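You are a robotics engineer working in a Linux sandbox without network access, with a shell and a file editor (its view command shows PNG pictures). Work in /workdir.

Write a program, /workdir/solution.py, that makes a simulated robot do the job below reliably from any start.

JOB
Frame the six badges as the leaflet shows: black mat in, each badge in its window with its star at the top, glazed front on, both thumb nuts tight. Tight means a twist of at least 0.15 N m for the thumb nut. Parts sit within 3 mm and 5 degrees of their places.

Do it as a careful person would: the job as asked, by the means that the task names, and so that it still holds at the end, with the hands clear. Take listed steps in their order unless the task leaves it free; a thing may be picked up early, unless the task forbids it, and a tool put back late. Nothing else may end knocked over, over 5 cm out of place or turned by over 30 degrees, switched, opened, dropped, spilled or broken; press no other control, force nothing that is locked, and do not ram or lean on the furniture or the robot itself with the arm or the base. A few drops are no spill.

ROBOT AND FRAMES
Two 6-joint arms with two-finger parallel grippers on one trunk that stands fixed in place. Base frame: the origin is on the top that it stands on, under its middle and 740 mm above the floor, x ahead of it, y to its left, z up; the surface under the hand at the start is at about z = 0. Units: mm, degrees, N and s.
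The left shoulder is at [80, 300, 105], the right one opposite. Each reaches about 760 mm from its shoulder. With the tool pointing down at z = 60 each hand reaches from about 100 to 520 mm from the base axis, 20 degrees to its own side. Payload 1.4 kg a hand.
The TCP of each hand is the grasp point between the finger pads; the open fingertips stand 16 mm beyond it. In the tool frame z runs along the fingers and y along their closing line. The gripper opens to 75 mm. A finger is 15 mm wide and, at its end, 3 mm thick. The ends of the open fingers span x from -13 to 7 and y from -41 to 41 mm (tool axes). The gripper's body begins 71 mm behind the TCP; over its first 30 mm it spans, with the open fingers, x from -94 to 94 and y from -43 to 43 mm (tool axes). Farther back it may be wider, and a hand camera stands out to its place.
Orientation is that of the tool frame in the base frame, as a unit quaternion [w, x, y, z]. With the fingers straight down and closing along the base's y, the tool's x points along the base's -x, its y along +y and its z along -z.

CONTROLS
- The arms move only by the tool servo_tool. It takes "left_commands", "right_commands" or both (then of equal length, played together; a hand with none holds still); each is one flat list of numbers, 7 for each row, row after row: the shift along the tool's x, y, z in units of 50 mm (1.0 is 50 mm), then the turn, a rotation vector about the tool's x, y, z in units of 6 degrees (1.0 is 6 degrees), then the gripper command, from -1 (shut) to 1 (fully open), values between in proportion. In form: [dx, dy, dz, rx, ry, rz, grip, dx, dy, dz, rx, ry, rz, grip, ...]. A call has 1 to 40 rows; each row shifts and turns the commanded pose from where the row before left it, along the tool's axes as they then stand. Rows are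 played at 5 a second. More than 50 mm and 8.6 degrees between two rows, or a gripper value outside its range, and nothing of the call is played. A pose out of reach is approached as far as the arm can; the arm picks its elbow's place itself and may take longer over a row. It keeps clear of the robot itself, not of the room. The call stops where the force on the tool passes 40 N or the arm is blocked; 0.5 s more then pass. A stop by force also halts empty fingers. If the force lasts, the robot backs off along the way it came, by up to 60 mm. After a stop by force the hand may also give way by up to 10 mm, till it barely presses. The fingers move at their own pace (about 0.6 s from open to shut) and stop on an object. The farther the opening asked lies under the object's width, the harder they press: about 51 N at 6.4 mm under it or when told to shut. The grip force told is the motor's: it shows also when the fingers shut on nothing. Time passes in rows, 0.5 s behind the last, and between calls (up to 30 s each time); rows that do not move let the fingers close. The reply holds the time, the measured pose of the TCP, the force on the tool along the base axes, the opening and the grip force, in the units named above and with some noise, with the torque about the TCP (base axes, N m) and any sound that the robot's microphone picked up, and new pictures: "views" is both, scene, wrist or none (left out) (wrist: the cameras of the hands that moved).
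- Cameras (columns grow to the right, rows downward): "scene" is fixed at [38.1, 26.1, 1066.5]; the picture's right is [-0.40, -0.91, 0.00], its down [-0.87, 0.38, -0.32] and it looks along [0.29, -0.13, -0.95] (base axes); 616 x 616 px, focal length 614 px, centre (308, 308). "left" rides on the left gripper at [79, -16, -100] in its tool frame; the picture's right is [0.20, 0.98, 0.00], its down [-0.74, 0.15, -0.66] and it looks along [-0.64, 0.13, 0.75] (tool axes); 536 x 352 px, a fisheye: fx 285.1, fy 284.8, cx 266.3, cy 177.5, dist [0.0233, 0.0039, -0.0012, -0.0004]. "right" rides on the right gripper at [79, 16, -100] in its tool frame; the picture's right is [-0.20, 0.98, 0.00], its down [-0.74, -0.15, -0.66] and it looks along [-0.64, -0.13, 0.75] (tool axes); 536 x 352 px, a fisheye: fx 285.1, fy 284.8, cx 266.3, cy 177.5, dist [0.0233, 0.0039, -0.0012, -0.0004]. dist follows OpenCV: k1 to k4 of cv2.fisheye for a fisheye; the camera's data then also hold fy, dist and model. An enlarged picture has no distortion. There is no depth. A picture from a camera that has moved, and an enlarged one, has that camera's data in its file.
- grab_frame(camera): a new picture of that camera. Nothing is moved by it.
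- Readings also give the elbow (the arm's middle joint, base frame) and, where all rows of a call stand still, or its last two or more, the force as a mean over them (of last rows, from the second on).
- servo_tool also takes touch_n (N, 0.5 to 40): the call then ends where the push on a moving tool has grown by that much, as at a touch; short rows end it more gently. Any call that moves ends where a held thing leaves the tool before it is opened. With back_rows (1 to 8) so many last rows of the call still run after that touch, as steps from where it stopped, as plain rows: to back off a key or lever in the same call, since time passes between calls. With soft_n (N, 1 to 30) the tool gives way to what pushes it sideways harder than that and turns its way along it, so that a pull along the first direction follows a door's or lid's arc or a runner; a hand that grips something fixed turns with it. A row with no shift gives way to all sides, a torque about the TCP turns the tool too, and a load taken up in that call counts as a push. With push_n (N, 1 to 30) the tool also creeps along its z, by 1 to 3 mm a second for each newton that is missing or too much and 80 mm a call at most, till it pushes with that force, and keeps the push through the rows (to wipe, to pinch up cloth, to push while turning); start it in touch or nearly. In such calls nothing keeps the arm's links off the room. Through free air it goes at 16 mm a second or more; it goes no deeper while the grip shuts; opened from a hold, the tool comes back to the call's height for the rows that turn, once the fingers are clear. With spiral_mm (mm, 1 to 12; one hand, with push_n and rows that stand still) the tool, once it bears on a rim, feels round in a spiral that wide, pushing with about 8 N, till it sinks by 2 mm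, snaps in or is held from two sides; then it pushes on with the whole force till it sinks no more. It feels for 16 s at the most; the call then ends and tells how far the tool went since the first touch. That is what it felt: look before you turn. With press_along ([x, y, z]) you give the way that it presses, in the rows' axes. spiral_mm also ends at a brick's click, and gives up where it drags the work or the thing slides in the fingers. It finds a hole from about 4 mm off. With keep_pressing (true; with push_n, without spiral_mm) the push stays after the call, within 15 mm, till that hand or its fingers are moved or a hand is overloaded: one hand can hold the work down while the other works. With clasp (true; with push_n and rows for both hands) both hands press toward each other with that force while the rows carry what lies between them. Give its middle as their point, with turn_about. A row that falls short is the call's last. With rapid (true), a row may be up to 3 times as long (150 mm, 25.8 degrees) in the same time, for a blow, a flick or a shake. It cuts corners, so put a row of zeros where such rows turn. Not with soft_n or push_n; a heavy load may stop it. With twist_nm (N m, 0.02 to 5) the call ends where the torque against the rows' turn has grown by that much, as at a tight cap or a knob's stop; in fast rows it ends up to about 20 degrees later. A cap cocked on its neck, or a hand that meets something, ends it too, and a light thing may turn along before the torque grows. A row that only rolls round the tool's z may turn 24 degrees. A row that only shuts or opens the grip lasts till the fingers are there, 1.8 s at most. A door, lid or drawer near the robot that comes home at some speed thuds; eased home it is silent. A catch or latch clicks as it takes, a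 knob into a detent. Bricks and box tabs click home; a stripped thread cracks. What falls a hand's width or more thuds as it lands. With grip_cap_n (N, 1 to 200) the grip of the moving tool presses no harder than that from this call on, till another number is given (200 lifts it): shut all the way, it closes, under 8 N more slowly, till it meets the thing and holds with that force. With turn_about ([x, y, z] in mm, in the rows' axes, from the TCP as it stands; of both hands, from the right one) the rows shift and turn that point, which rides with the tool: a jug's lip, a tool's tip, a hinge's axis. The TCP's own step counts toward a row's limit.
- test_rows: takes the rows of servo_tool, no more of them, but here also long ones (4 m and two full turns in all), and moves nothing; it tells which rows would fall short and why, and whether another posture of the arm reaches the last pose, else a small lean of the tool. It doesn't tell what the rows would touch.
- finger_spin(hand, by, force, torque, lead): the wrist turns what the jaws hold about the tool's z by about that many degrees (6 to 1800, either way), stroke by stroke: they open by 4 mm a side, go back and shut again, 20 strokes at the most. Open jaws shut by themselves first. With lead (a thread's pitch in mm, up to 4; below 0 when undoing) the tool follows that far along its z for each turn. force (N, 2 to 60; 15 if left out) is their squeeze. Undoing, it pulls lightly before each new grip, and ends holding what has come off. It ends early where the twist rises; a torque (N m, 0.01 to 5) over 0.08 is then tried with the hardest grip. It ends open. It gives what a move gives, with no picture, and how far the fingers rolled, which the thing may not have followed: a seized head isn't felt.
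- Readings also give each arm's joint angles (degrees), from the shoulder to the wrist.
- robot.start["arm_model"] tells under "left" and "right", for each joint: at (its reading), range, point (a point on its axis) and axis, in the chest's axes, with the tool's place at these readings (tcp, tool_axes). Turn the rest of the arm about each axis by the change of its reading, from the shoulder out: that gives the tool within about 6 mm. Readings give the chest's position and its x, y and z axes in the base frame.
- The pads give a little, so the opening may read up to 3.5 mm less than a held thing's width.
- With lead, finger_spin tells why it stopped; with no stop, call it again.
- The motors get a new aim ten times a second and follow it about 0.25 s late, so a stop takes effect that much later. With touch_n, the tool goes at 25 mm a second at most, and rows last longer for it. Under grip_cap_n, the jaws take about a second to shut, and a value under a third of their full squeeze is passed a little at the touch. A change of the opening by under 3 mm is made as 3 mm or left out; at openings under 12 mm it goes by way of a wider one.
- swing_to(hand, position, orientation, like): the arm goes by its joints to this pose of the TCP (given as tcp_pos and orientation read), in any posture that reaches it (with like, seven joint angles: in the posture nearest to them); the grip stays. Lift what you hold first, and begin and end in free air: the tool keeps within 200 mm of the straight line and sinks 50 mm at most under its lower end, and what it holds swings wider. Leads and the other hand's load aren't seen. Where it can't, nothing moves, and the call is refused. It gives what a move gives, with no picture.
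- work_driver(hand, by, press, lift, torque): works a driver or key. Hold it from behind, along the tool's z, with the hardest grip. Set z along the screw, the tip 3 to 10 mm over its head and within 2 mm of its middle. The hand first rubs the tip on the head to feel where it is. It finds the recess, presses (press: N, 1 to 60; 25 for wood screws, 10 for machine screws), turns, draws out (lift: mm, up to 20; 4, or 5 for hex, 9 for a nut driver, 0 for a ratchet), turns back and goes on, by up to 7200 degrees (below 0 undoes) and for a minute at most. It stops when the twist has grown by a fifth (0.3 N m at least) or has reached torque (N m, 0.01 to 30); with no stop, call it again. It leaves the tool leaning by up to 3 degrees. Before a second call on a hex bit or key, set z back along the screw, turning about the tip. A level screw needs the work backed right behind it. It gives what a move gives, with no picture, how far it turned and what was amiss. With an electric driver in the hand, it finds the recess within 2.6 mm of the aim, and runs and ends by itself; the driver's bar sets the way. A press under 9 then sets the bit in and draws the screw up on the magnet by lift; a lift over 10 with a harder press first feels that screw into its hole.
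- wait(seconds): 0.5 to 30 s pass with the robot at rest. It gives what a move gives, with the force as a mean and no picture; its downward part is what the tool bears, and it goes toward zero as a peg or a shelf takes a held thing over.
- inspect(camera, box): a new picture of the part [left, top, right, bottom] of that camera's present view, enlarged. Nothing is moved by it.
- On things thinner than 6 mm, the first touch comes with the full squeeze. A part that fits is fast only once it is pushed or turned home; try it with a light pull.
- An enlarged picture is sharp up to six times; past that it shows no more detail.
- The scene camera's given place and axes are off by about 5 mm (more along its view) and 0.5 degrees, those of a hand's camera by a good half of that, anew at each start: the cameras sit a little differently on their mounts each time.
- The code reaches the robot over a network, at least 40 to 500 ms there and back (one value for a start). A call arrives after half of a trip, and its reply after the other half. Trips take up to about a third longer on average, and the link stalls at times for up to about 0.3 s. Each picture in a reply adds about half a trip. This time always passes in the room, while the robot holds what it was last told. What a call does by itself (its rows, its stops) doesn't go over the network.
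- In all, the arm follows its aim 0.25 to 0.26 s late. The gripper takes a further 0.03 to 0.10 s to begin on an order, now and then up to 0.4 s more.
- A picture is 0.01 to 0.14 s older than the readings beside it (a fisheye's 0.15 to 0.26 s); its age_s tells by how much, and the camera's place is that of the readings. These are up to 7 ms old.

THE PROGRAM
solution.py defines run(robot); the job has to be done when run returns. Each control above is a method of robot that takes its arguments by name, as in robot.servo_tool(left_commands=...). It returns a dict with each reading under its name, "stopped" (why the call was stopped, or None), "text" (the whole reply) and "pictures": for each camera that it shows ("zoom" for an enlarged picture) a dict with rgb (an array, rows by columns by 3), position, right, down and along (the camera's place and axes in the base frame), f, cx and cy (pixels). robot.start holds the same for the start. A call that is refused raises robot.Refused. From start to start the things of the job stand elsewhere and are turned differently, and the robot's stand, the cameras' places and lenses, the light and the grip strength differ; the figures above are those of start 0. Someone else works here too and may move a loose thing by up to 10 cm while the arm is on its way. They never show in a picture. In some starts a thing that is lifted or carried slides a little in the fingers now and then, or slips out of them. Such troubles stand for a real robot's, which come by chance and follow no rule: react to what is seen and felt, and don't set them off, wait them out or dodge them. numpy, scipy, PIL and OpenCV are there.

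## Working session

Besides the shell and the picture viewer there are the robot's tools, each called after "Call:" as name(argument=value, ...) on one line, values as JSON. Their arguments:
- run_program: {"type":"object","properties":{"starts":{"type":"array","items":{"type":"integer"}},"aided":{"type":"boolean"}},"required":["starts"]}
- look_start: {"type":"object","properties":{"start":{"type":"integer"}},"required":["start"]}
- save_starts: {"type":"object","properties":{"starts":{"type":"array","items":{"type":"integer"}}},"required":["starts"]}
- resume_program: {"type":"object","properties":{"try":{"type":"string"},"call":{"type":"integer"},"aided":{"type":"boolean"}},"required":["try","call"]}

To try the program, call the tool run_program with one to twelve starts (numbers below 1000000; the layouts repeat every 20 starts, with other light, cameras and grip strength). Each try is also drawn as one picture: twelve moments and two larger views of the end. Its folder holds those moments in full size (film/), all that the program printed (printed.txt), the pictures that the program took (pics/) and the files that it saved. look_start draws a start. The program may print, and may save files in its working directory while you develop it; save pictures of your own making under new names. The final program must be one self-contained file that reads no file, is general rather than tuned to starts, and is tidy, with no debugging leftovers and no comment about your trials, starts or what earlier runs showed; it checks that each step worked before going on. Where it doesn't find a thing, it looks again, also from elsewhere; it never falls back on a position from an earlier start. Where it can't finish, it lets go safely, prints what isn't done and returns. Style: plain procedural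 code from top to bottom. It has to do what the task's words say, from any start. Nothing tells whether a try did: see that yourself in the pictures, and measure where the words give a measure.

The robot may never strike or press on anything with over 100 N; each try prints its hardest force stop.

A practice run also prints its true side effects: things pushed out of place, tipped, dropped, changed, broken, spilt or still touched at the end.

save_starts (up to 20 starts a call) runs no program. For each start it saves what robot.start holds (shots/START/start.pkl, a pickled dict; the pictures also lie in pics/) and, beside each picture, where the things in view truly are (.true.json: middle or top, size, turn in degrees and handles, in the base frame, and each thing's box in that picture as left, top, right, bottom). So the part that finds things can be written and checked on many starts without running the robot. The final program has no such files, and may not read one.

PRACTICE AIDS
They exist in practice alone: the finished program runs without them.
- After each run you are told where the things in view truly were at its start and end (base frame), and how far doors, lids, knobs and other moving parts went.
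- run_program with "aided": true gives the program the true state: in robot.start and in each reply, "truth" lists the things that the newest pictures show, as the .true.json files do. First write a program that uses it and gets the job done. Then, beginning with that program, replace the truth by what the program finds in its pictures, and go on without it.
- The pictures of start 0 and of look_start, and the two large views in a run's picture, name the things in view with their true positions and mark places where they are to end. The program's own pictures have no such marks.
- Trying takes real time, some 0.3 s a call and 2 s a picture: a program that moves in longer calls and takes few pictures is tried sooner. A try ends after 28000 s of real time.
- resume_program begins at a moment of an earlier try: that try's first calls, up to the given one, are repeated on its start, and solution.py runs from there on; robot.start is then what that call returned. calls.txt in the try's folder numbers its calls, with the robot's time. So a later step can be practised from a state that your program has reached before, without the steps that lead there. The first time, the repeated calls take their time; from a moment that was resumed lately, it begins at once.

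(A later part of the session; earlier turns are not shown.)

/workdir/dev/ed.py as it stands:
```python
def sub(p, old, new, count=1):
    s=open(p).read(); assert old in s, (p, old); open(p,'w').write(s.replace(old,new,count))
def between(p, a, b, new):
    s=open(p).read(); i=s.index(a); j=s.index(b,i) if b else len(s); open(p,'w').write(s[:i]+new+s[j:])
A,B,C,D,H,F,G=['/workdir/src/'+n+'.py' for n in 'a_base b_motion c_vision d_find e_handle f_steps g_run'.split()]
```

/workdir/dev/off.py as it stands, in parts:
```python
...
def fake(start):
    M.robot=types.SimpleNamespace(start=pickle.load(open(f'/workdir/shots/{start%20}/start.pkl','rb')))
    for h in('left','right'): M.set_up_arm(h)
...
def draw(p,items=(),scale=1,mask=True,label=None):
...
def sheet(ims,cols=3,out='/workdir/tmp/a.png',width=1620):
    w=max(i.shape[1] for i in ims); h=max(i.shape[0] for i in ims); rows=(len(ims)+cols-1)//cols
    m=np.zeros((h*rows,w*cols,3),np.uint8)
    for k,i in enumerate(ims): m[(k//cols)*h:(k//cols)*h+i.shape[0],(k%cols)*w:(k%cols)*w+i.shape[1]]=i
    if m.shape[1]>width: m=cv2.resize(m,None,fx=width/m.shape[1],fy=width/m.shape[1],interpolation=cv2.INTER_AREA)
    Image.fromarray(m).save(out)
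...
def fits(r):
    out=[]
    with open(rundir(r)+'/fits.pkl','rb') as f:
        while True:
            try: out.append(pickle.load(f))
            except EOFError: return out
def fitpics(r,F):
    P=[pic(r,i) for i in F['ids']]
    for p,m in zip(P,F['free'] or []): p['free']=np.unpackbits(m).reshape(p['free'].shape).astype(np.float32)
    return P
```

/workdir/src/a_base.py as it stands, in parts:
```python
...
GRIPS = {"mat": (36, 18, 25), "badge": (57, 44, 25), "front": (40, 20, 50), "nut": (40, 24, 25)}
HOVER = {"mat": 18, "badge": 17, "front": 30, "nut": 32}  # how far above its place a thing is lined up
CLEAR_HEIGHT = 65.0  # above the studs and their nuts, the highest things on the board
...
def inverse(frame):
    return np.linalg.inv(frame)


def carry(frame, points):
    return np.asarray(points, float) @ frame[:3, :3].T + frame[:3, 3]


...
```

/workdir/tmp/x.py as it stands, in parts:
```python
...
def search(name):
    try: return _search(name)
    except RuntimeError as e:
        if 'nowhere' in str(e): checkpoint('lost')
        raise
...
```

Call:
run_program(starts=[160,161,162,163,164,165,166,167,168,169,170,171], aided=true)

```text
start 160: the program ran to its end; ended at 1315 s after 708 calls; force stops 0; side effects: none; picture: runs/047_start160/film.png
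truly, at the start (base frame, mm): window mat middle [459.0, -252.0, 21.0], turned -90.0 degrees; glazed front middle [439.0, 268.0, 27.0], turned -90.0 degrees; red souvenir badge middle [275.0, -252.0, 20.0], turned -55.0 degrees; yellow souvenir badge middle [345.0, -322.0, 20.0], turned -140.0 degrees; green souvenir badge middle [275.0, -182.0, 20.0], turned -70.0 degrees; blue souvenir badge middle [345.0, -182.0, 20.0], turned -115.0 degrees; purple souvenir badge middle [275.0, -322.0, 20.0], turned -30.0 degrees; orange souvenir badge middle [345.0, -252.0, 20.0], turned -130.0 degrees; thumb nut middle [292.0, 225.0, 16.0], turned -90.0 degrees; thumb nut middle [292.0, 305.0, 16.0], turned -90.0 degrees; badge frame work board middle [387.0, 10.0, 10.0], turned -90.0 degrees; shadow box middle [342.0, 10.0, 30.0], turned -90.0 degrees; badge frame leaflet middle [647.0, 21.0, 133.0], turned -89.0 degrees
truly, at the end (base frame, mm): window mat middle [340.0, 12.0, 17.0], turned -90.0 degrees; glazed front middle [341.0, 11.0, 35.0], turned -90.0 degrees; red souvenir badge middle [370.0, 72.0, 19.0], turned -82.0 degrees; yellow souvenir badge middle [370.0, 12.0, 19.0], turned -89.0 degrees; green souvenir badge middle [371.0, -49.0, 19.0], turned -82.0 degrees; blue souvenir badge middle [308.0, 72.0, 19.0], turned -91.0 degrees; purple souvenir badge middle [308.0, 13.0, 19.0], turned -89.0 degrees; orange souvenir badge middle [310.0, -48.0, 19.0], turned -87.0 degrees; thumb nut middle [292.0, 225.0, 16.0], turned -90.0 degrees; thumb nut middle [340.0, 116.0, 55.0], turned 44.0 degrees; shadow box middle [341.0, 11.0, 30.0], turned -90.0 degrees; badge frame work board middle [386.0, 11.0, 10.0], turned -90.0 degrees
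Trouble: the stud for the left nut does not show.
Trouble: the nut has shifted in the hand.
The badges are framed.

start 161: the program ran to its end; ended at 1485 s after 719 calls; force stops 0; side effects: none; picture: runs/047_start161/film.png
truly, at the start (base frame, mm): window mat middle [409.0, -252.0, 21.0], turned -90.0 degrees; glazed front middle [389.0, 268.0, 27.0], turned -90.0 degrees; red souvenir badge middle [225.0, -252.0, 20.0], turned -55.0 degrees; yellow souvenir badge middle [295.0, -322.0, 20.0], turned -140.0 degrees; green souvenir badge middle [225.0, -182.0, 20.0], turned -70.0 degrees; blue souvenir badge middle [295.0, -182.0, 20.0], turned -115.0 degrees; purple souvenir badge middle [225.0, -322.0, 20.0], turned -30.0 degrees; orange souvenir badge middle [295.0, -252.0, 20.0], turned -130.0 degrees; thumb nut middle [242.0, 225.0, 16.0], turned -90.0 degrees; thumb nut middle [242.0, 305.0, 16.0], turned -90.0 degrees; badge frame work board middle [337.0, 10.0, 10.0], turned -90.0 degrees; shadow box middle [292.0, 10.0, 30.0], turned -90.0 degrees; badge frame leaflet middle [597.0, 37.0, 133.0], turned -91.0 degrees
truly, at the end (base frame, mm): window mat middle [291.0, 10.0, 17.0], turned -89.0 degrees; glazed front middle [292.0, 10.0, 35.0], turned -89.0 degrees; red souvenir badge middle [322.0, 71.0, 19.0], turned -91.0 degrees; yellow souvenir badge middle [322.0, 10.0, 19.0], turned -91.0 degrees; green souvenir badge middle [322.0, -51.0, 19.0], turned -89.0 degrees; blue souvenir badge middle [260.0, 70.0, 19.0], turned -91.0 degrees; purple souvenir badge middle [260.0, 10.0, 19.0], turned -91.0 degrees; orange souvenir badge middle [260.0, -52.0, 19.0], turned -92.0 degrees; thumb nut middle [242.0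, 225.0, 16.0], turned -90.0 degrees; thumb nut middle [293.0, -96.0, 55.0], turned -176.0 degrees; shadow box middle [292.0, 9.0, 30.0], turned -89.0 degrees; badge frame work board middle [337.0, 10.0, 10.0], turned -90.0 degrees
Trouble: the stud for the right nut does not show.
Trouble: the stud for the right nut does not show.
Trouble: the stud for the right nut does not show.
Trouble: the stud for the right nut does not show.
The badges are framed.

start 162: the program ran to its end; ended at 1344 s after 735 calls; force stops 0; side effects: none; picture: runs/047_start162/film.png
truly, at the start (base frame, mm): window mat middle [459.0, -202.0, 21.0], turned -90.0 degrees; glazed front middle [439.0, 318.0, 27.0], turned -90.0 degrees; red souvenir badge middle [275.0, -202.0, 20.0], turned -55.0 degrees; yellow souvenir badge middle [345.0, -272.0, 20.0], turned -140.0 degrees; green souvenir badge middle [275.0, -132.0, 20.0], turned -70.0 degrees; blue souvenir badge middle [345.0, -132.0, 20.0], turned -115.0 degrees; purple souvenir badge middle [275.0, -272.0, 20.0], turned -30.0 degrees; orange souvenir badge middle [345.0, -202.0, 20.0], turned -130.0 degrees; thumb nut middle [292.0, 275.0, 16.0], turned -90.0 degrees; thumb nut middle [292.0, 355.0, 16.0], turned -90.0 degrees; badge frame work board middle [387.0, 60.0, 10.0], turned -90.0 degrees; shadow box middle [342.0, 60.0, 30.0], turned -90.0 degrees; badge frame leaflet middle [649.0, 7.0, 133.0], turned -90.0 degrees
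truly, at the end (base frame, mm): window mat middle [341.0, 60.0, 17.0], turned -90.0 degrees; glazed front middle [342.0, 61.0, 35.0], turned -90.0 degrees; green souvenir badge middle [372.0, 0.0, 19.0], turned -87.0 degrees; blue souvenir badge middle [311.0, 121.0, 19.0], turned -81.0 degrees; orange souvenir badge middle [310.0, -2.0, 19.0], turned -88.0 degrees; thumb nut middle [292.0, 275.0, 16.0], turned -90.0 degrees; thumb nut middle [313.0, 218.0, 16.0], turned 128.0 degrees; shadow box middle [342.0, 61.0, 30.0], turned -90.0 degrees; badge frame work board middle [387.0, 60.0, 10.0], turned -90.0 degrees
The badges are framed.

start 163: the program ran to its end; ended at 1608 s after 760 calls; force stops 0; side effects: none; picture: runs/047_start163/film.png
truly, at the start (base frame, mm): window mat middle [459.0, -102.0, 21.0], turned -90.0 degrees; glazed front middle [439.0, 418.0, 27.0], turned -90.0 degrees; red souvenir badge middle [275.0, -102.0, 20.0], turned -55.0 degrees; yellow souvenir badge middle [345.0, -172.0, 20.0], turned -140.0 degrees; green souvenir badge middle [275.0, -32.0, 20.0], turned -70.0 degrees; blue souvenir badge middle [345.0, -32.0, 20.0], turned -115.0 degrees; purple souvenir badge middle [275.0, -172.0, 20.0], turned -30.0 degrees; orange souvenir badge middle [345.0, -102.0, 20.0], turned -130.0 degrees; thumb nut middle [292.0, 375.0, 16.0], turned -90.0 degrees; thumb nut middle [292.0, 455.0, 16.0], turned -90.0 degrees; badge frame work board middle [387.0, 160.0, 10.0], turned -90.0 degrees; shadow box middle [342.0, 160.0, 30.0], turned -90.0 degrees; badge frame leaflet middle [644.0, 150.0, 133.0], turned -91.0 degrees
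truly, at the end (base frame, mm): window mat middle [341.0, 160.0, 17.0], turned -90.0 degrees; glazed front middle [342.0, 159.0, 35.0], turned -89.0 degrees; red souvenir badge middle [371.0, 222.0, 19.0], turned -87.0 degrees; yellow souvenir badge middle [372.0, 160.0, 19.0], turned -89.0 degrees; green souvenir badge middle [372.0, 99.0, 19.0], turned -89.0 degrees; blue souvenir badge middle [310.0, 220.0, 19.0], turned -89.0 degrees; purple souvenir badge middle [311.0, 159.0, 19.0], turned -89.0 degrees; orange souvenir badge middle [311.0, 99.0, 19.0], turned -88.0 degrees; thumb nut middle [342.0, 54.0, 55.0], turned -179.0 degrees; thumb nut middle [295.0, -46.0, 17.0], turned -63.0 degrees; shadow box middle [342.0, 159.0, 30.0], turned -90.0 degrees; badge frame work board middle [387.0, 160.0, 10.0], turned -90.0 degrees; badge frame leaflet middle [644.0, 150.0, 133.0], turned -91.0 degrees
Trouble: the stud for the right nut does not show.
Trouble: the stud for the right nut does not show.
The badges are framed.

start 164: the program ran to its end; ended at 1943 s after 922 calls; force stops 0; side effects: none; picture: runs/047_start164/film.png
truly, at the start (base frame, mm): window mat middle [459.0, -202.0, 21.0], turned -90.0 degrees; glazed front middle [439.0, 318.0, 27.0], turned -90.0 degrees; red souvenir badge middle [275.0, -202.0, 20.0], turned -55.0 degrees; yellow souvenir badge middle [345.0, -272.0, 20.0], turned -140.0 degrees; green souvenir badge middle [275.0, -132.0, 20.0], turned -70.0 degrees; blue souvenir badge middle [345.0, -132.0, 20.0], turned -115.0 degrees; purple souvenir badge middle [275.0, -272.0, 20.0], turned -30.0 degrees; orange souvenir badge middle [345.0, -202.0, 20.0], turned -130.0 degrees; thumb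 nut middle [292.0, 275.0, 16.0], turned -90.0 degrees; thumb nut middle [292.0, 355.0, 16.0], turned -90.0 degrees; badge frame work board middle [387.0, 60.0, 10.0], turned -90.0 degrees; shadow box middle [342.0, 60.0, 30.0], turned -90.0 degrees; badge frame leaflet middle [642.0, 28.0, 133.0], turned -90.0 degrees
truly, at the end (base frame, mm): window mat middle [341.0, 61.0, 17.0], turned -89.0 degrees; glazed front middle [342.0, 61.0, 35.0], turned -89.0 degrees; red souvenir badge middle [370.0, 123.0, 19.0], turned -88.0 degrees; yellow souvenir badge middle [371.0, 62.0, 19.0], turned -90.0 degrees; green souvenir badge middle [373.0, 1.0, 19.0], turned -90.0 degrees; blue souvenir badge middle [309.0, 121.0, 19.0], turned -91.0 degrees; purple souvenir badge middle [310.0, 61.0, 19.0], turned -88.0 degrees; orange souvenir badge middle [312.0, 0.0, 19.0], turned -89.0 degrees; thumb nut middle [339.0, 200.0, 16.0], turned 45.0 degrees; thumb nut middle [292.0, 355.0, 16.0], turned -90.0 degrees; shadow box middle [342.0, 60.0, 30.0], turned -89.0 degrees; badge frame work board middle [387.0, 60.0, 10.0], turned -90.0 degrees
Trouble: the nut is no longer in the hand.
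The badges are framed.

start 165: the program ran to its end; ended at 1922 s after 793 calls; force stops 0; side effects: none; picture: runs/047_start165/film.png
truly, at the start (base frame, mm): window mat middle [459.0, -102.0, 21.0], turned -90.0 degrees; glazed front middle [439.0, 418.0, 27.0], turned -90.0 degrees; red souvenir badge middle [275.0, -102.0, 20.0], turned -55.0 degrees; yellow souvenir badge middle [345.0, -172.0, 20.0], turned -140.0 degrees; green souvenir badge middle [275.0, -32.0, 20.0], turned -70.0 degrees; blue souvenir badge middle [345.0, -32.0, 20.0], turned -115.0 degrees; purple souvenir badge middle [275.0, -172.0, 20.0], turned -30.0 degrees; orange souvenir badge middle [345.0, -102.0, 20.0], turned -130.0 degrees; thumb nut middle [292.0, 375.0, 16.0], turned -90.0 degrees; thumb nut middle [292.0, 455.0, 16.0], turned -90.0 degrees; badge frame work board middle [387.0, 160.0, 10.0], turned -90.0 degrees; shadow box middle [342.0, 160.0, 30.0], turned -90.0 degrees; badge frame leaflet middle [642.0, 160.0, 133.0], turned -90.0 degrees
truly, at the end (base frame, mm): window mat middle [343.0, 159.0, 17.0], turned -89.0 degrees; glazed front middle [342.0, 159.0, 35.0], turned -89.0 degrees; red souvenir badge middle [373.0, 220.0, 19.0], turned -90.0 degrees; yellow souvenir badge middle [375.0, 159.0, 19.0], turned -93.0 degrees; green souvenir badge middle [374.0, 98.0, 19.0], turned -93.0 degrees; blue souvenir badge middle [312.0, 219.0, 19.0], turned -88.0 degrees; purple souvenir badge middle [312.0, 158.0, 19.0], turned -88.0 degrees; orange souvenir badge middle [312.0, 98.0, 19.0], turned -91.0 degrees; thumb nut middle [292.0, 375.0, 16.0], turned -90.0 degrees; thumb nut middle [344.0, 54.0, 55.0], turned 13.0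 degrees; shadow box middle [343.0, 159.0, 30.0], turned -89.0 degrees; badge frame work board middle [388.0, 159.0, 10.0], turned -90.0 degrees; badge frame leaflet middle [642.0, 160.0, 133.0], turned -90.0 degrees
Trouble: a move was stopped: stopped in row 16 (right hand): the held thing left the tool; the commanded pose is now the measured one.
Trouble: a move was stopped: stopped in row 5 (left hand): the held thing left the tool; the commanded pose is now the measured one.
Trouble: the stud for the right nut does not show.
Trouble: the stud for the right nut does not show.
The badges are framed.

start 166: the program ran to its end; ended at 1532 s after 725 calls; force stops 0; side effects: none; picture: runs/047_start166/film.png
truly, at the start (base frame, mm): window mat middle [459.0, -252.0, 21.0], turned -90.0 degrees; glazed front middle [439.0, 268.0, 27.0], turned -90.0 degrees; red souvenir badge middle [275.0, -252.0, 20.0], turned -55.0 degrees; yellow souvenir badge middle [345.0, -322.0, 20.0], turned -140.0 degrees; green souvenir badge middle [275.0, -182.0, 20.0], turned -70.0 degrees; blue souvenir badge middle [345.0, -182.0, 20.0], turned -115.0 degrees; purple souvenir badge middle [275.0, -322.0, 20.0], turned -30.0 degrees; orange souvenir badge middle [345.0, -252.0, 20.0], turned -130.0 degrees; thumb nut middle [292.0, 225.0, 16.0], turned -90.0 degrees; thumb nut middle [292.0, 305.0, 16.0], turned -90.0 degrees; badge frame work board middle [387.0, 10.0, 10.0], turned -90.0 degrees; shadow box middle [342.0, 10.0, 30.0], turned -90.0 degrees; badge frame leaflet middle [642.0, 10.0, 133.0], turned -90.0 degrees
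truly, at the end (base frame, mm): window mat middle [342.0, 11.0, 17.0], turned -89.0 degrees; glazed front middle [342.0, 11.0, 35.0], turned -89.0 degrees; red souvenir badge middle [372.0, 72.0, 19.0], turned -88.0 degrees; yellow souvenir badge middle [372.0, 12.0, 19.0], turned -88.0 degrees; green souvenir badge middle [374.0, -49.0, 19.0], turned -88.0 degrees; blue souvenir badge middle [311.0, 72.0, 19.0], turned -88.0 degrees; purple souvenir badge middle [310.0, 11.0, 19.0], turned -90.0 degrees; orange souvenir badge middle [311.0, -50.0, 19.0], turned -90.0 degrees; thumb nut middle [367.0, 188.0, 20.0], turned -121.0 degrees; thumb nut middle [341.0, 116.0, 55.0], turned 80.0 degrees; shadow box middle [342.0, 11.0, 30.0], turned -89.0 degrees; badge frame work board middle [387.0, 10.0, 10.0], turned -90.0 degrees
Trouble: the nut has shifted in the hand.
Trouble: the nut has shifted in the hand.
Trouble: the stud for the left nut does not show.
The badges are framed.

start 167: the program ran to its end; ended at 1379 s after 693 calls; force stops 0; side effects: none; picture: runs/047_start167/film.png
truly, at the start (base frame, mm): window mat middle [409.0, -202.0, 21.0], turned -90.0 degrees; glazed front middle [389.0, 318.0, 27.0], turned -90.0 degrees; red souvenir badge middle [225.0, -202.0, 20.0], turned -55.0 degrees; yellow souvenir badge middle [295.0, -272.0, 20.0], turned -140.0 degrees; green souvenir badge middle [225.0, -132.0, 20.0], turned -70.0 degrees; blue souvenir badge middle [295.0, -132.0, 20.0], turned -115.0 degrees; purple souvenir badge middle [225.0, -272.0, 20.0], turned -30.0 degrees; orange souvenir badge middle [295.0, -202.0, 20.0], turned -130.0 degrees; thumb nut middle [242.0, 275.0, 16.0], turned -90.0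 degrees; thumb nut middle [242.0, 355.0, 16.0], turned -90.0 degrees; badge frame work board middle [337.0, 60.0, 10.0], turned -90.0 degrees; shadow box middle [292.0, 60.0, 30.0], turned -90.0 degrees; badge frame leaflet middle [592.0, 60.0, 133.0], turned -90.0 degrees
truly, at the end (base frame, mm): window mat middle [292.0, 59.0, 17.0], turned -90.0 degrees; glazed front middle [292.0, 59.0, 35.0], turned -90.0 degrees; red souvenir badge middle [322.0, 121.0, 19.0], turned -90.0 degrees; yellow souvenir badge middle [323.0, 60.0, 19.0], turned -90.0 degrees; green souvenir badge middle [324.0, -1.0, 19.0], turned -90.0 degrees; blue souvenir badge middle [261.0, 120.0, 19.0], turned -89.0 degrees; purple souvenir badge middle [261.0, 59.0, 19.0], turned -90.0 degrees; orange souvenir badge middle [262.0, -2.0, 19.0], turned -90.0 degrees; thumb nut middle [242.0, 275.0, 16.0], turned -90.0 degrees; thumb nut middle [157.0, -15.0, 7.0], turned -108.0 degrees; shadow box middle [292.0, 59.0, 30.0], turned -90.0 degrees; badge frame work board middle [337.0, 60.0, 10.0], turned -90.0 degrees
Trouble: the stud for the right nut does not show.
Trouble: the stud for the right nut does not show.
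Trouble: the stud for the right nut does not show.
Trouble: a move was stopped: stopped in row 5 (right hand): the held thing left the tool; the commanded pose is now the measured one.
Trouble: the stud for the right nut does not show.
The badges are framed.

start 168: the program ran to its end; ended at 1726 s after 785 calls; force stops 0; side effects: none; picture: runs/047_start168/film.png
truly, at the start (base frame, mm): window mat middle [459.0, -202.0, 21.0], turned -90.0 degrees; glazed front middle [439.0, 318.0, 27.0], turned -90.0 degrees; red souvenir badge middle [275.0, -202.0, 20.0], turned -55.0 degrees; yellow souvenir badge middle [345.0, -272.0, 20.0], turned -140.0 degrees; green souvenir badge middle [275.0, -132.0, 20.0], turned -70.0 degrees; blue souvenir badge middle [345.0, -132.0, 20.0], turned -115.0 degrees; purple souvenir badge middle [275.0, -272.0, 20.0], turned -30.0 degrees; orange souvenir badge middle [345.0, -202.0, 20.0], turned -130.0 degrees; thumb nut middle [292.0, 275.0, 16.0], turned -90.0 degrees; thumb nut middle [292.0, 355.0, 16.0], turned -90.0 degrees; badge frame work board middle [387.0, 60.0, 10.0], turned -90.0 degrees; shadow box middle [342.0, 60.0, 30.0], turned -90.0 degrees; badge frame leaflet middle [642.0, 60.0, 133.0], turned -90.0 degrees
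truly, at the end (base frame, mm): window mat middle [341.0, 61.0, 17.0], turned -89.0 degrees; glazed front middle [342.0, 61.0, 35.0], turned -89.0 degrees; red souvenir badge middle [371.0, 122.0, 19.0], turned -88.0 degrees; yellow souvenir badge middle [372.0, 62.0, 19.0], turned -87.0 degrees; green souvenir badge middle [373.0, 2.0, 19.0], turned -87.0 degrees; blue souvenir badge middle [309.0, 121.0, 19.0], turned -87.0 degrees; purple souvenir badge middle [311.0, 61.0, 19.0], turned -89.0 degrees; orange souvenir badge middle [312.0, 0.0, 19.0], turned -87.0 degrees; thumb nut middle [343.0, 169.0, 56.0], turned -88.0 degrees; thumb nut middle [292.0, 355.0, 16.0], turned -90.0 degrees; shadow box middle [342.0, 61.0, 30.0], turned -89.0 degrees; badge frame work board middle [387.0, 60.0, 10.0], turned -90.0 degrees
Trouble: the stud for the left nut does not show.
The badges are framed.

start 169: the program ran to its end; ended at 1511 s after 800 calls; force stops 0; side effects: none; picture: runs/047_start169/film.png
truly, at the start (base frame, mm): window mat middle [459.0, -102.0, 21.0], turned -90.0 degrees; glazed front middle [439.0, 418.0, 27.0], turned -90.0 degrees; red souvenir badge middle [275.0, -102.0, 20.0], turned -55.0 degrees; yellow souvenir badge middle [345.0, -172.0, 20.0], turned -140.0 degrees; green souvenir badge middle [275.0, -32.0, 20.0], turned -70.0 degrees; blue souvenir badge middle [345.0, -32.0, 20.0], turned -115.0 degrees; purple souvenir badge middle [275.0, -172.0, 20.0], turned -30.0 degrees; orange souvenir badge middle [345.0, -102.0, 20.0], turned -130.0 degrees; thumb nut middle [292.0, 375.0, 16.0], turned -90.0 degrees; thumb nut middle [292.0, 455.0, 16.0], turned -90.0 degrees; badge frame work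 board middle [387.0, 160.0, 10.0], turned -90.0 degrees; shadow box middle [342.0, 160.0, 30.0], turned -90.0 degrees; badge frame leaflet middle [642.0, 160.0, 133.0], turned -90.0 degrees
truly, at the end (base frame, mm): window mat middle [341.0, 157.0, 17.0], turned -90.0 degrees; glazed front middle [341.0, 157.0, 35.0], turned -89.0 degrees; red souvenir badge middle [371.0, 218.0, 19.0], turned -87.0 degrees; yellow souvenir badge middle [372.0, 156.0, 19.0], turned -85.0 degrees; green souvenir badge middle [372.0, 95.0, 19.0], turned -86.0 degrees; blue souvenir badge middle [309.0, 218.0, 19.0], turned -87.0 degrees; purple souvenir badge middle [310.0, 162.0, 21.0], turned -89.0 degrees; orange souvenir badge middle [309.0, 95.0, 19.0], turned -86.0 degrees; thumb nut middle [342.0, 52.0, 55.0], turned -145.0 degrees; thumb nut middle [292.0, 454.0, 16.0], turned -90.0 degrees; shadow box middle [342.0, 157.0, 30.0], turned -90.0 degrees; badge frame work board middle [387.0, 158.0, 10.0], turned -90.0 degrees; badge frame leaflet middle [642.0, 160.0, 133.0], turned -90.0 degrees
Trouble: a move was stopped: stopped in row 16 (left hand): the held thing left the tool; the commanded pose is now the measured one.
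Trouble: a move was stopped: stopped in row 5 (left hand): the held thing left the tool; the commanded pose is now the measured one.
The badges are framed.

start 170: the program ran to its end; ended at 1908 s after 947 calls; force stops 0; side effects: none; picture: runs/047_start170/film.png
truly, at the start (base frame, mm): window mat middle [459.0, -252.0, 21.0], turned -90.0 degrees; glazed front middle [439.0, 268.0, 27.0], turned -90.0 degrees; red souvenir badge middle [275.0, -252.0, 20.0], turned -55.0 degrees; yellow souvenir badge middle [345.0, -322.0, 20.0], turned -140.0 degrees; green souvenir badge middle [275.0, -182.0, 20.0], turned -70.0 degrees; blue souvenir badge middle [345.0, -182.0, 20.0], turned -115.0 degrees; purple souvenir badge middle [275.0, -322.0, 20.0], turned -30.0 degrees; orange souvenir badge middle [345.0, -252.0, 20.0], turned -130.0 degrees; thumb nut middle [292.0, 225.0, 16.0], turned -90.0 degrees; thumb nut middle [292.0, 305.0, 16.0], turned -90.0 degrees; badge frame work board middle [387.0, 10.0, 10.0], turned -90.0 degrees; shadow box middle [342.0, 10.0, 30.0], turned -90.0 degrees; badge frame leaflet middle [642.0, 10.0, 133.0], turned -90.0 degrees
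truly, at the end (base frame, mm): window mat middle [340.0, 9.0, 16.0], turned -89.0 degrees; glazed front middle [341.0, 9.0, 35.0], turned -89.0 degrees; red souvenir badge middle [362.0, 65.0, 21.0], turned -76.0 degrees; yellow souvenir badge middle [370.0, 9.0, 19.0], turned -71.0 degrees; green souvenir badge middle [371.0, -51.0, 19.0], turned -86.0 degrees; blue souvenir badge middle [302.0, 67.0, 21.0], turned -81.0 degrees; purple souvenir badge middle [309.0, 9.0, 19.0], turned -78.0 degrees; orange souvenir badge middle [309.0, -53.0, 19.0], turned -86.0 degrees; thumb nut middle [290.0, 225.0, 16.0], turned -90.0 degrees; thumb nut middle [339.0, 115.0, 55.0], turned -97.0 degrees; shadow box middle [341.0, 10.0, 30.0], turned -89.0 degrees; badge frame work board middle [386.0, 10.0, 10.0], turned -90.0 degrees
The badges are framed.

start 171: the program ran to its end; ended at 1424 s after 776 calls; force stops 0; side effects: none; picture: runs/047_start171/film.png
truly, at the start (base frame, mm): window mat middle [409.0, -202.0, 21.0], turned -90.0 degrees; glazed front middle [389.0, 318.0, 27.0], turned -90.0 degrees; red souvenir badge middle [225.0, -202.0, 20.0], turned -55.0 degrees; yellow souvenir badge middle [295.0, -272.0, 20.0], turned -140.0 degrees; green souvenir badge middle [225.0, -132.0, 20.0], turned -70.0 degrees; blue souvenir badge middle [295.0, -132.0, 20.0], turned -115.0 degrees; purple souvenir badge middle [225.0, -272.0, 20.0], turned -30.0 degrees; orange souvenir badge middle [295.0, -202.0, 20.0], turned -130.0 degrees; thumb nut middle [242.0, 275.0, 16.0], turned -90.0 degrees; thumb nut middle [242.0, 355.0, 16.0], turned -90.0 degrees; badge frame work board middle [337.0, 60.0, 10.0], turned -90.0 degrees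; shadow box middle [292.0, 60.0, 30.0], turned -90.0 degrees; badge frame leaflet middle [592.0, 60.0, 133.0], turned -90.0 degrees
truly, at the end (base frame, mm): window mat middle [291.0, 60.0, 17.0], turned -90.0 degrees; glazed front middle [291.0, 60.0, 35.0], turned -89.0 degrees; red souvenir badge middle [323.0, 121.0, 19.0], turned -86.0 degrees; yellow souvenir badge middle [322.0, 59.0, 19.0], turned -97.0 degrees; green souvenir badge middle [323.0, -2.0, 19.0], turned -89.0 degrees; blue souvenir badge middle [261.0, 122.0, 19.0], turned -84.0 degrees; purple souvenir badge middle [261.0, 60.0, 19.0], turned -93.0 degrees; orange souvenir badge middle [261.0, -1.0, 19.0], turned -91.0 degrees; thumb nut middle [80.0, -18.0, 7.0], turned -132.0 degrees; thumb nut middle [292.0, -45.0, 55.0], turned -163.0 degrees; shadow box middle [291.0, 60.0, 30.0], turned -90.0 degrees; badge frame work board middle [337.0, 59.0, 10.0], turned -90.0 degrees; badge frame leaflet middle [592.0, 60.0, 133.0], turned -90.0 degrees
Trouble: the stud for the right nut does not show.
Trouble: the stud for the right nut does not show.
Trouble: the stud for the right nut does not show.
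The badges are framed.
```

```bash
cd /workdir/dev; cat > t67.py <<'E'
import pickle,glob,numpy as np
np.set_printoptions(linewidth=220,suppress=True,precision=1)
R=[]
for r in sorted(glob.glob('/workdir/runs/047_start*')):
    with open(r+'/trials.pkl','rb') as f:
        while True:
            try: d=pickle.load(f); d['run']=r[-3:]; R.append(d)
            except EOFError: break
pickle.dump(R,open('/workdir/tmp/trials.pkl','wb'))
print(len(R))
for m in range(4):
    S=[d for d in R if d['method']==m]
    j=np.array([np.nanmax(np.abs(d['jolt'])) if np.isfinite(d['jolt']).any() else np.nan for d in S])
    print('method',m,len(S),'ok',sum(d['ok'] is True for d in S),'rest',sum(d['ok']=='rest' for d in S),'lost',sum(d['ok'] is False or d['ok'] is np.False_ for d in S),'jolts>0.7',np.sort(j[j>.7]))
    for lo,hi in ((0,.4),(.4,.7),(.7,1),(1,2)):
        s=[d for d in S if lo<=np.linalg.norm(d['error'][:2])<hi]
        print('   ',lo,hi,len(s),'not ok',sum(d['ok'] is not True for d in s))
for d in R:
    if d['ok'] is not True and d['method']<3: print(d['run'],d['k'],d['method'],d['hand'],d['error'],d['drift'],d['pid'])
E
python3 t67.py 2>/dev/null
```

```text
165
method 0 44 ok 39 rest 0 lost 5 jolts>0.7 [0.7 0.7 2.7]
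    0 0.4 7 not ok 0
    0.4 0.7 9 not ok 0
    0.7 1 19 not ok 1
    1 2 9 not ok 4
method 1 40 ok 33 rest 0 lost 7 jolts>0.7 [0.8 1.4 1.6 1.6 2.2 4. ]
    0 0.4 9 not ok 0
    0.4 0.7 9 not ok 2
    0.7 1 14 not ok 2
    1 2 8 not ok 3
method 2 42 ok 42 rest 0 lost 0 jolts>0.7 [0.8 0.8 1.3]
    0 0.4 8 not ok 0
    0.4 0.7 9 not ok 0
    0.7 1 11 not ok 0
    1 2 14 not ok 0
method 3 39 ok 38 rest 0 lost 1 jolts>0.7 [1.1 1.5 1.6 1.8 2.3 3.7 5.3 6.4 9. ]
    0 0.4 3 not ok 0
    0.4 0.7 12 not ok 0
    0.7 1 15 not ok 1
    1 2 9 not ok 0
162 97 1 left [-0.6 -0.3 10.5] [-0.2 -0.3 -1.7] 261
163 84 0 left [-0.8 -0.  10.6] [0. 0. 0.] 110
163 96 0 left [-0.3  1.1 10.8] [0. 0. 0.] 236
164 85 1 left [-1.   0.6 12.1] [-0.2  0.3 -2.4] 127
164 89 1 left [-0.1  1.3 10.4] [-0.2 -0.2 -1.3] 183
164 96 0 left [-0.7 -1.  11.7] [0. 0. 0.] 278
165 85 1 left [ 0.7  0.9 10.1] [ 0.2 -0.  -0.6] 116
166 89 1 left [-0.7 -0.2 11.4] [-0.  -0.2 -1.1] 132
168 93 1 left [-0.3  0.8 11.7] [ 0.8 -0.8 -2.4] 171
168 100 0 left [-0.8  0.9 10.7] [0. 0. 0.] 250
170 88 0 left [-1.2 -0.  10.5] [0. 0. 0.] 112
170 89 1 left [-0.5  0.4 10.9] [ 0.   0.  -0.5] 135
```

```bash
cd /workdir; grep -h -B0 -E ' stud \[' runs/047_start*/log.txt | awk '{print $NF}' | sort -n | awk '{a[NR]=$1} END{for(i=1;i<=NR;i+=6) printf "%s ", a[i]; print NR}'; for s in 160 161 163 165 166 167 168 171; do grep -E ' stud \[.* q 0\.[0-5]' runs/047_start$s/log.txt | sed "s/^/$s /" | cut -c1-150; done; grep -h -E ' stud \[' runs/03[4567]_start*/log.txt | awk '{print $NF}' | sort -n | head -12 | tr '\n' ' '; grep -B4 -h 'XX.*shifted' runs/047_start16[06]/log.txt | cut -c1-160
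```

```text
-- -- -- -- -- -- -- -- -- -- -- -- -- -- -- -- -- -- -- -- -- -- -- -- -- -- -- -- -- -- -- 0.00 0.27 0.47 0.82 0.87 0.89 0.90 0.91 0.92 0.93 0.93 0.94 0.94 0.95 0.95 0.96 0.96 0.97 0.97 0.97 1.00 1.00 1.00 1.00 1.00 1.00 1.00 1.00 1.00 1.00 365
160 [464  869s]   fit [156] stud [338.39 126.79  48.89   0.29   0.11   0.06] d [ 0.85 -0.35 -0.    0.   -0.    0.  ] q 0.47
161 [302  678s]   fit [87] stud [ 284.71 -125.23   49.03   -0.44   -0.17   -2.89] d [0. 0. 0. 0. 0. 0.] q 0.00
161 [499 1030s]   fit [158] stud [ 284.1  -125.46   48.7    -0.47   -0.07   -2.6 ] d [0. 0. 0. 0. 0. 0.] q 0.00
161 [554 1147s]   fit [175] stud [ 284.29 -125.44   48.56   -0.41   -0.18   -2.59] d [0. 0. 0. 0. 0. 0.] q 0.00
161 [642 1320s]   fit [204] stud [ 283.56 -125.73   48.99   -0.41   -0.06   -2.67] d [0. 0. 0. 0. 0. 0.] q 0.00
163 [434  956s]   fit [135] stud [333.82  58.54  49.53   0.12  -0.19  -2.81] d [-0.57  0.36 -0.    0.    0.    0.  ] q 0.36
163 [460 1027s]   fit [142] stud [334.76  57.7   50.43   0.09  -0.18  -2.7 ] d [ 0.19 -0.69 -0.    0.    0.    0.  ] q 0.27
165 [362  951s]   fit [105] stud [345.7   48.62  50.1   -0.3    0.07   1.33] d [-0.08  0.01  0.    0.    0.    0.  ] q 0.37
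165 [720 1742s]   fit [238] stud [345.24  48.18  49.72  -0.27   0.1    1.12] d [0. 0. 0. 0. 0. 0.] q 0.00
166 [563 1208s]   fit [183] stud [335.49 103.24  47.13   0.71   0.18  -1.84] d [-0.51  0.39  0.    0.    0.    0.  ] q 0.50
167 [287  623s]   fit [86] stud [284.41 -42.86  49.03  -0.57  -0.    -5.44] d [0. 0. 0. 0. 0. 0.] q 0.00
167 [341  730s]   fit [103] stud [285.74 -42.5   48.78  -0.48   0.    -5.02] d [ 0.4   0.02 -0.    0.    0.    0.  ] q 0.28
167 [496  989s]   fit [162] stud [285.33 -42.57  48.68  -0.52   0.03  -4.89] d [-0.01 -0.01  0.    0.    0.    0.  ] q 0.09
167 [679 1340s]   fit [221] stud [284.93 -42.74  48.79  -0.54   0.05  -4.99] d [ 0.13 -0.13  0.    0.    0.    0.  ] q 0.28
168 [738 1602s]   fit [240] stud [328.08 167.38  48.72   0.31   0.06   1.96] d [0. 0. 0. 0. 0. 0.] q 0.00
171 [406  804s]   fit [117] stud [290.04 -39.82  48.03  -0.42  -0.45   0.28] d [-0.22 -0.39  0.    0.    0.    0.  ] q 0.18
171 [471  926s]   fit [136] stud [289.5  -40.49  48.54  -0.46  -0.38   0.01] d [ 0.03 -0.38  0.    0.    0.    0.  ] q 0.45
171 [529 1037s]   fit [154] stud [288.18 -40.56  48.17  -0.5   -0.27  -0.48] d [-0.03 -0.05  0.    0.    0.    0.  ] q 0.09
0.36 0.37 0.72 0.81 0.82 0.89 0.90 0.90 0.90 0.90 0.92 0.92 
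```

```bash
cd /workdir/dev; cat > t68.py <<'E'
from off import *
ims=[]
for r,i in (('047_160',156),('047_161',87),('047_163',135),('047_165',105),('047_166',183),('047_167',86),('047_168',240),('047_171',136)):
    fake(int(r.split('_')[1])); F=fits(r)
    f=[f for f in F if f['ids']==[i] and f['shape']=='stud'][0]; n=[f for f in F if f['ids']==[i] and f['shape']=='nut'][-1]
    p=fitpics(r,f)[0]; box=p['things']['box']
    h=carry(inverse(box),n['T'][:3,3])[2]-29
    ims.append(draw(p,[('stud',f['guess'])],label=f'{r} {i} h {h:.1f}'))
sheet(ims,4,width=1400)
E
python3 t68.py; grep -B3 -h 'XX.*shifted' ../runs/047_start16[06]/log.txt | cut -c1-160; grep -h -B8 'stud \[.* q 0.00' ../runs/047_start161/log.txt | head -9 | cut -c1-170
```

```text
[295  666s]   fit [85] nut [ 284.78 -125.03   60.9    -0.51   -0.03   -2.52] d [-0.48  0.55  2.87  0.01 -0.03  0.  ] q 0.82
[296  670s]   settle right [ 284.74 -125.08   67.9  -131.9   121.74  -42.71] 1.0 3 -> [-0.57 -0.06  0.02 -0.27 -0.    0.14]
[297  672s]   gap right 0 -> 22.8 26.9
[299  675s]   sink right 65.8->79.8 err [-1.04  0.19  2.73 -0.21  0.17  1.76] F [-1.  -0.2 -4.2]
[300  678s]   settle right [ 284.91 -125.45   91.44 -156.98   86.62  -28.89] 2.0 3 12 -> [-0.52  0.44  2.77  0.6   0.01 -0.06]
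[301  678s]   fit [86] front [290.02 -20.43  40.23  -0.44  -0.17  -2.89] d [ 0.14  0.39  0.15  0.08 -0.17 -0.36] q 0.91
[302  678s]   fit [87] nut [ 286.6  -126.58   84.59   -3.48   -3.79  151.52] d [ 0.81 -0.52  0.32 -3.35 -3.55  0.03] q 0.87
[302  678s]   fit [87] nut [ 286.47 -126.44   83.82   -0.22   -0.38  151.43] d [-0.13  0.14 -0.77 -0.09 -0.14 -0.  ] q 0.87
[302  678s]   fit [87] stud [ 284.71 -125.23   49.03   -0.44   -0.17   -2.89] d [0. 0. 0. 0. 0. 0.] q 0.00
```

View /workdir/tmp/a.png

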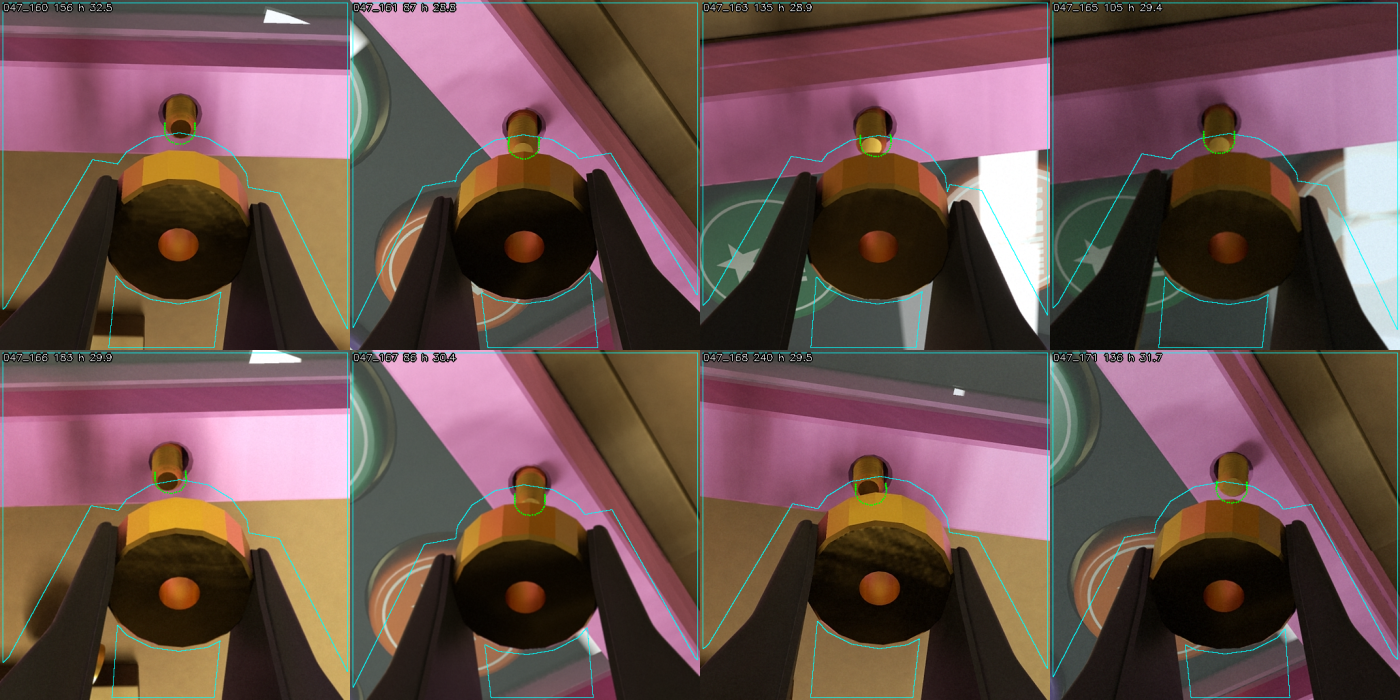

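```bash
cd /workdir/dev; python3 - <<'E'
from ed import *
sub(A,'"front": 30, "nut": 32}','"front": 30, "nut": 37}')
E
grep -h -B5 'checkpoint mishap' ../runs/047_start16[06]/log.txt | cut -c1-150
```

```text
[187  418s]   sink right 41.1->33.0 err [ 0.5   1.45  5.77  0.47 -0.33 -0.11] F [5.5 7.1 0.7]
[188  420s]   gap right 49 -> 48.8 0.0
[189  422s]   sink right 37.3->59.3 err [-0.23  0.07 -1.29 -0.12  0.11  0.11] F [-5.2 -7.1 -1.5]
[190  422s]   fit [50] badge [304.12  84.76  22.74  -0.26   0.42  -3.46] d [-2.07 -1.39 -0.4  -0.22  0.37 -3.14] q 1.00
[190  422s]   misplacement blue -> [-2.06 -1.4  -0.4  -0.22  0.37 -3.14]
[190  422s] == checkpoint mishap1 real 764
--
[462  869s]   settle left [ 337.97  127.12   94.42  -31.04 -176.95  -99.95] 2.0 3 12 -> [-0.01  0.43 -0.09 -0.09 -0.03  0.07]
[463  869s]   fit [155] front [337.62  22.18  40.35   0.29   0.11   0.06] d [-0.2  -0.02 -1.32  0.17  0.21  0.13] q 0.99
[464  869s]   fit [156] nut [337.8  125.46  87.32   0.38   0.83  79.72] d [-0.14 -1.28 -0.68  0.17  0.7   0.  ] q 0.88
[464  869s]   fit [156] nut [337.79 125.44  87.35   0.24   0.16  79.72] d [-0.01 -0.02  0.03  0.02  0.04  0.  ] q 0.94
[464  869s]   fit [156] stud [338.39 126.79  48.89   0.29   0.11   0.06] d [ 0.85 -0.35 -0.    0.   -0.    0.  ] q 0.47
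[464  869s] == checkpoint mishap2 real 1685
--
[655 1196s]   settle left [ 337.85  127.68   68.81  -72.75 -164.28 -113.89] 1.0 3 -> [ 0.21  0.95 -0.93 -0.23  0.3   0.15]
[656 1198s]   gap left 0 -> 23.1 25.0
[658 1201s]   sink left 68.3->82.3 err [ 1.26 -1.86  5.22 -0.21  0.03  1.3 ] F [ 0.1  0.1 -3.3]
[660 1206s]   settle left [ 337.5   127.58   93.35  -30.78 -176.79  -99.88] 2.0 3 12 -> [-0.3  -0.51 -0.85 -0.02  0.13 -0.03]
[661 1206s]   fit [226] front [336.06  21.84  40.43   0.36   0.04  -0.23] d [-1.37 -1.66 -0.65  0.01 -0.04 -0.15] q 1.00
[662 1206s] == checkpoint mishap3 real 2336
--
[706 1307s] TRIAL {'k': 96, 'method': 0, 'hand': 'left', 'ok': True, 'error': array([-0.75, -0.05, 12.23]), 'drift': array([0., 0., 0.]), 'z': nan, 'j
[706 1307s] STEP left_nut True
[706 1307s] == checkpoint left_nut real 2487
[706 1307s] STEP right_nut True
[706 1307s] == checkpoint right_nut real 2487
[706 1307s] == checkpoint mishap4 real 2487
--
[383  831s]   settle left [ 338.03  104.61   92.82  -42.97 -173.71 -103.89] 2.0 3 12 -> [ 1.   -0.1   0.02 -0.21  0.04 -0.05]
[384  831s]   fit [121] front [333.73  -1.87  37.27   0.82   0.15  -2.05] d [-1.61 -1.96 -1.46 -0.08 -0.   -0.64] q 0.98
[385  831s]   fit [122] nut [336.64  99.36  97.83   0.27   0.88  76.12] d [-0.54 -0.84  0.97  0.02  0.01 -0.  ] q 0.58
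[385  831s]   fit [122] nut [336.61  98.83  98.68   0.29   0.9   76.12] d [-0.57 -1.38  1.83  0.04  0.03 -0.  ] q 0.62
[385  831s]   fit [122] nut [336.63  99.36  97.86   0.25   0.88  76.12] d [-0.55 -0.85  1.01  0.01  0.01 -0.  ] q 0.58
[385  831s] == checkpoint mishap1 real 1603
--
[479 1039s]   sink left 68.4->82.4 err [ 0.11 -0.53  1.86  0.06  0.31  0.41] F [ 1.1  0.4 -4.4]
[481 1044s]   settle left [ 338.17  104.05   92.57  -43.12 -173.9  -103.93] 2.0 3 12 -> [ 1.45 -0.31  1.38 -0.14 -0.21 -0.01]
[482 1044s]   fit [155] front [331.78  -1.12  37.6    0.78   0.27  -2.39] d [-2.44 -1.04 -0.87  0.04  0.23 -0.22] q 0.98
[483 1044s]   fit [156] nut [335.96 104.95  86.65   1.86   0.24  76.15] d [-0.78 -0.03  2.21  1.62 -0.7  -0.04] q 0.47
[483 1044s]   fit [156] nut [335.98 104.82  87.     0.24   0.93  76.18] d [ 0.02 -0.13  0.35 -0.01 -0.01  0.  ] q 0.46
[483 1044s] == checkpoint mishap2 real 1997
--
[561 1208s]   settle left [ 336.85  103.29   90.7   -44.01 -173.81 -104.21] 2.0 3 12 -> [ 0.96 -0.09  2.12 -0.25 -0.59  0.13]
[562 1208s]   fit [182] front [332.59  -1.99  37.83   0.71   0.18  -1.84] d [-0.53 -0.43 -0.95  0.01  0.2   0.16] q 0.99
[563 1208s]   fit [183] nut [335.32 101.41  83.1    0.19   1.12  75.69] d [-0.44 -1.91 -0.86 -0.24 -0.15 -0.  ] q 0.92
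[563 1208s]   fit [183] nut [335.32 101.48  83.     0.39   1.27  75.69] d [ 0.    0.07 -0.1  -0.04 -0.    0.  ] q 0.92
[563 1208s]   fit [183] stud [335.49 103.24  47.13   0.71   0.18  -1.84] d [-0.51  0.39  0.    0.    0.    0.  ] q 0.50
[563 1208s] == checkpoint mishap3 real 2298
--
[723 1523s] TRIAL {'k': 99, 'method': 3, 'hand': 'left', 'ok': True, 'error': array([-1.01,  0.01, 11.31]), 'drift': array([ 1.03,  0.4 , -4.72]), 'z'
[723 1523s] STEP left_nut True
[723 1523s] == checkpoint left_nut real 2816
[723 1523s] STEP right_nut True
[723 1523s] == checkpoint right_nut real 2816
[723 1523s] == checkpoint mishap4 real 2816
```

```bash
cd /workdir/dev; python3 - <<'E'
import glob,re,numpy as np,pickle
np.set_printoptions(linewidth=220,suppress=True,precision=1)
Z=[];G=[];first=[]
for r in sorted(glob.glob('/workdir/runs/047_start*')):
    L=open(r+'/log.txt').read().split('\n')
    for i,l in enumerate(L):
        if 'watch_nut [' in l and any('settle' in x for x in L[i-9:i]) and not any('sink' in x for x in L[i-7:i]):
            Z.append(float(re.search(r'watch_nut \[([^\]]*)\]',l)[1].split()[2]))
        m=re.search(r'gap \w+ (2[56]\.\d+) -> (\S+)',l)
        if m: G.append(float(m[2]))
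    pre=open(r+'/log.txt').read().split('STEP put_front')[0]
    print(r[-3:],'badge tries',pre.count('> put_badge'),'yaws',np.array([float(re.search(r'\[([^\]]*)\]$',l)[1].split()[5]) for l in pre.split('\n') if 'misplacement' in l and 'front' not in l and 'mat' not in l]))
Z=np.array(Z); print(len(Z),np.percentile(Z,(1,5,10,25,50,75,90,99))); print(np.percentile(G,(0,50,100)))
R=pickle.load(open('/workdir/tmp/trials.pkl','rb'))
print(np.sort([d['error'][2] for d in R if d['method']==2]))
print([(d['run'],d['error'],d['jolt']) for d in R if d['method']==2 and np.isfinite(d['jolt']).any() and np.nanmax(np.abs(d['jolt']))>.7])
E
```

```text
160 badge tries 7 yaws [-0.1 -0.1  0.1 -0.2 -0.2 -3.1 -0.   0.  -0.1  0.2 -0.1 -0.  -0.1]
161 badge tries 6 yaws [ 1.2  0.  -0.1 -0.1 -0.  -0.2  1.2 -0.1 -0.3 -0.3 -0.2 -0.4]
162 badge tries 7 yaws [ 0.2  0.2  0.2  0.4  0.1  0.7  0.2  3.4 -0.3  0.1 -0.5  2.3  0.4 -0.   0.6]
163 badge tries 6 yaws [ 0.1  0.  -0.1  1.8  0.3 -0.   0.3  0.2  0.2  1.6  0.6  0.4]
164 badge tries 9 yaws [-0.2  0.2  0.2  0.1  0.   0.1 -0.9  9.3 -0.1 -0.1 -0.6 -1.6  2.9  0.1 -0.2 -0.7 -1.6  0.2  0.1 -1.3]
165 badge tries 8 yaws [-0.1  0.1 -0.1  0.   0.1  0.1 -0.4 -2.4 -0.2 -0.4  0.3  0. ]
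166 badge tries 6 yaws [ 0.3  0.9  0.1 -0.1  0.   0.3  0.9  0.9 -0.1 -0.1  0.   0.4]
167 badge tries 6 yaws [ 0.1  0.1 -0.4 -0.5 -0.1  0.3  0.2  0.1 -0.3 -0.6 -0.2  0.1]
168 badge tries 7 yaws [-0.3  0.1  0.1  1.2  0.1  1.2  1.1  1.8 -3.   0.1  1.1  1.8 -0.1  1.4  0.1  1.4]
169 badge tries 7 yaws [ 0.1 -0.2 -0.1  0.6  0.9  0.4  0.5 -0.1 -0.4 -1.   1.   0.6]
170 badge tries 7 yaws [-0.1  0.  -0.5  0.3 -0.1 -0.3  0.3  0.1 -0.8 -0.5 -0.  -0.1  0.4]
171 badge tries 6 yaws [-0.2 -0.1  0.2  0.  -0.4  0.2 -0.1 -1.4  0.3  0.1 -0.5  0.3]
208 [ 9.3  9.9 10.1 10.5 11.3 11.8 12.2 13. ]
[24.9 25.5 26.9]
[ 9.8  9.9  9.9 10.1 10.1 10.3 10.3 10.3 10.4 10.4 10.5 10.5 10.8 10.9 11.  11.  11.  11.1 11.1 11.2 11.2 11.4 11.4 11.4 11.5 11.5 11.5 11.5 11.6 11.6 11.7 11.7 11.8 11.8 11.8 11.9 11.9 11.9 12.  12.  12.  12.2]
[('167', array([ 0.8,  0.7, 11.6]), array([ nan, -0.1,  0.8,  nan,  0.3,  nan])), ('170', array([ 0.7, -1.1, 11.9]), array([ nan,  0. ,  0.8,  nan, -0.3,  0.2])), ('170', array([ 0. , -0.8, 12.2]), array([ nan,  0.1, -1.3,  nan,  0.1,  0. ]))]
```

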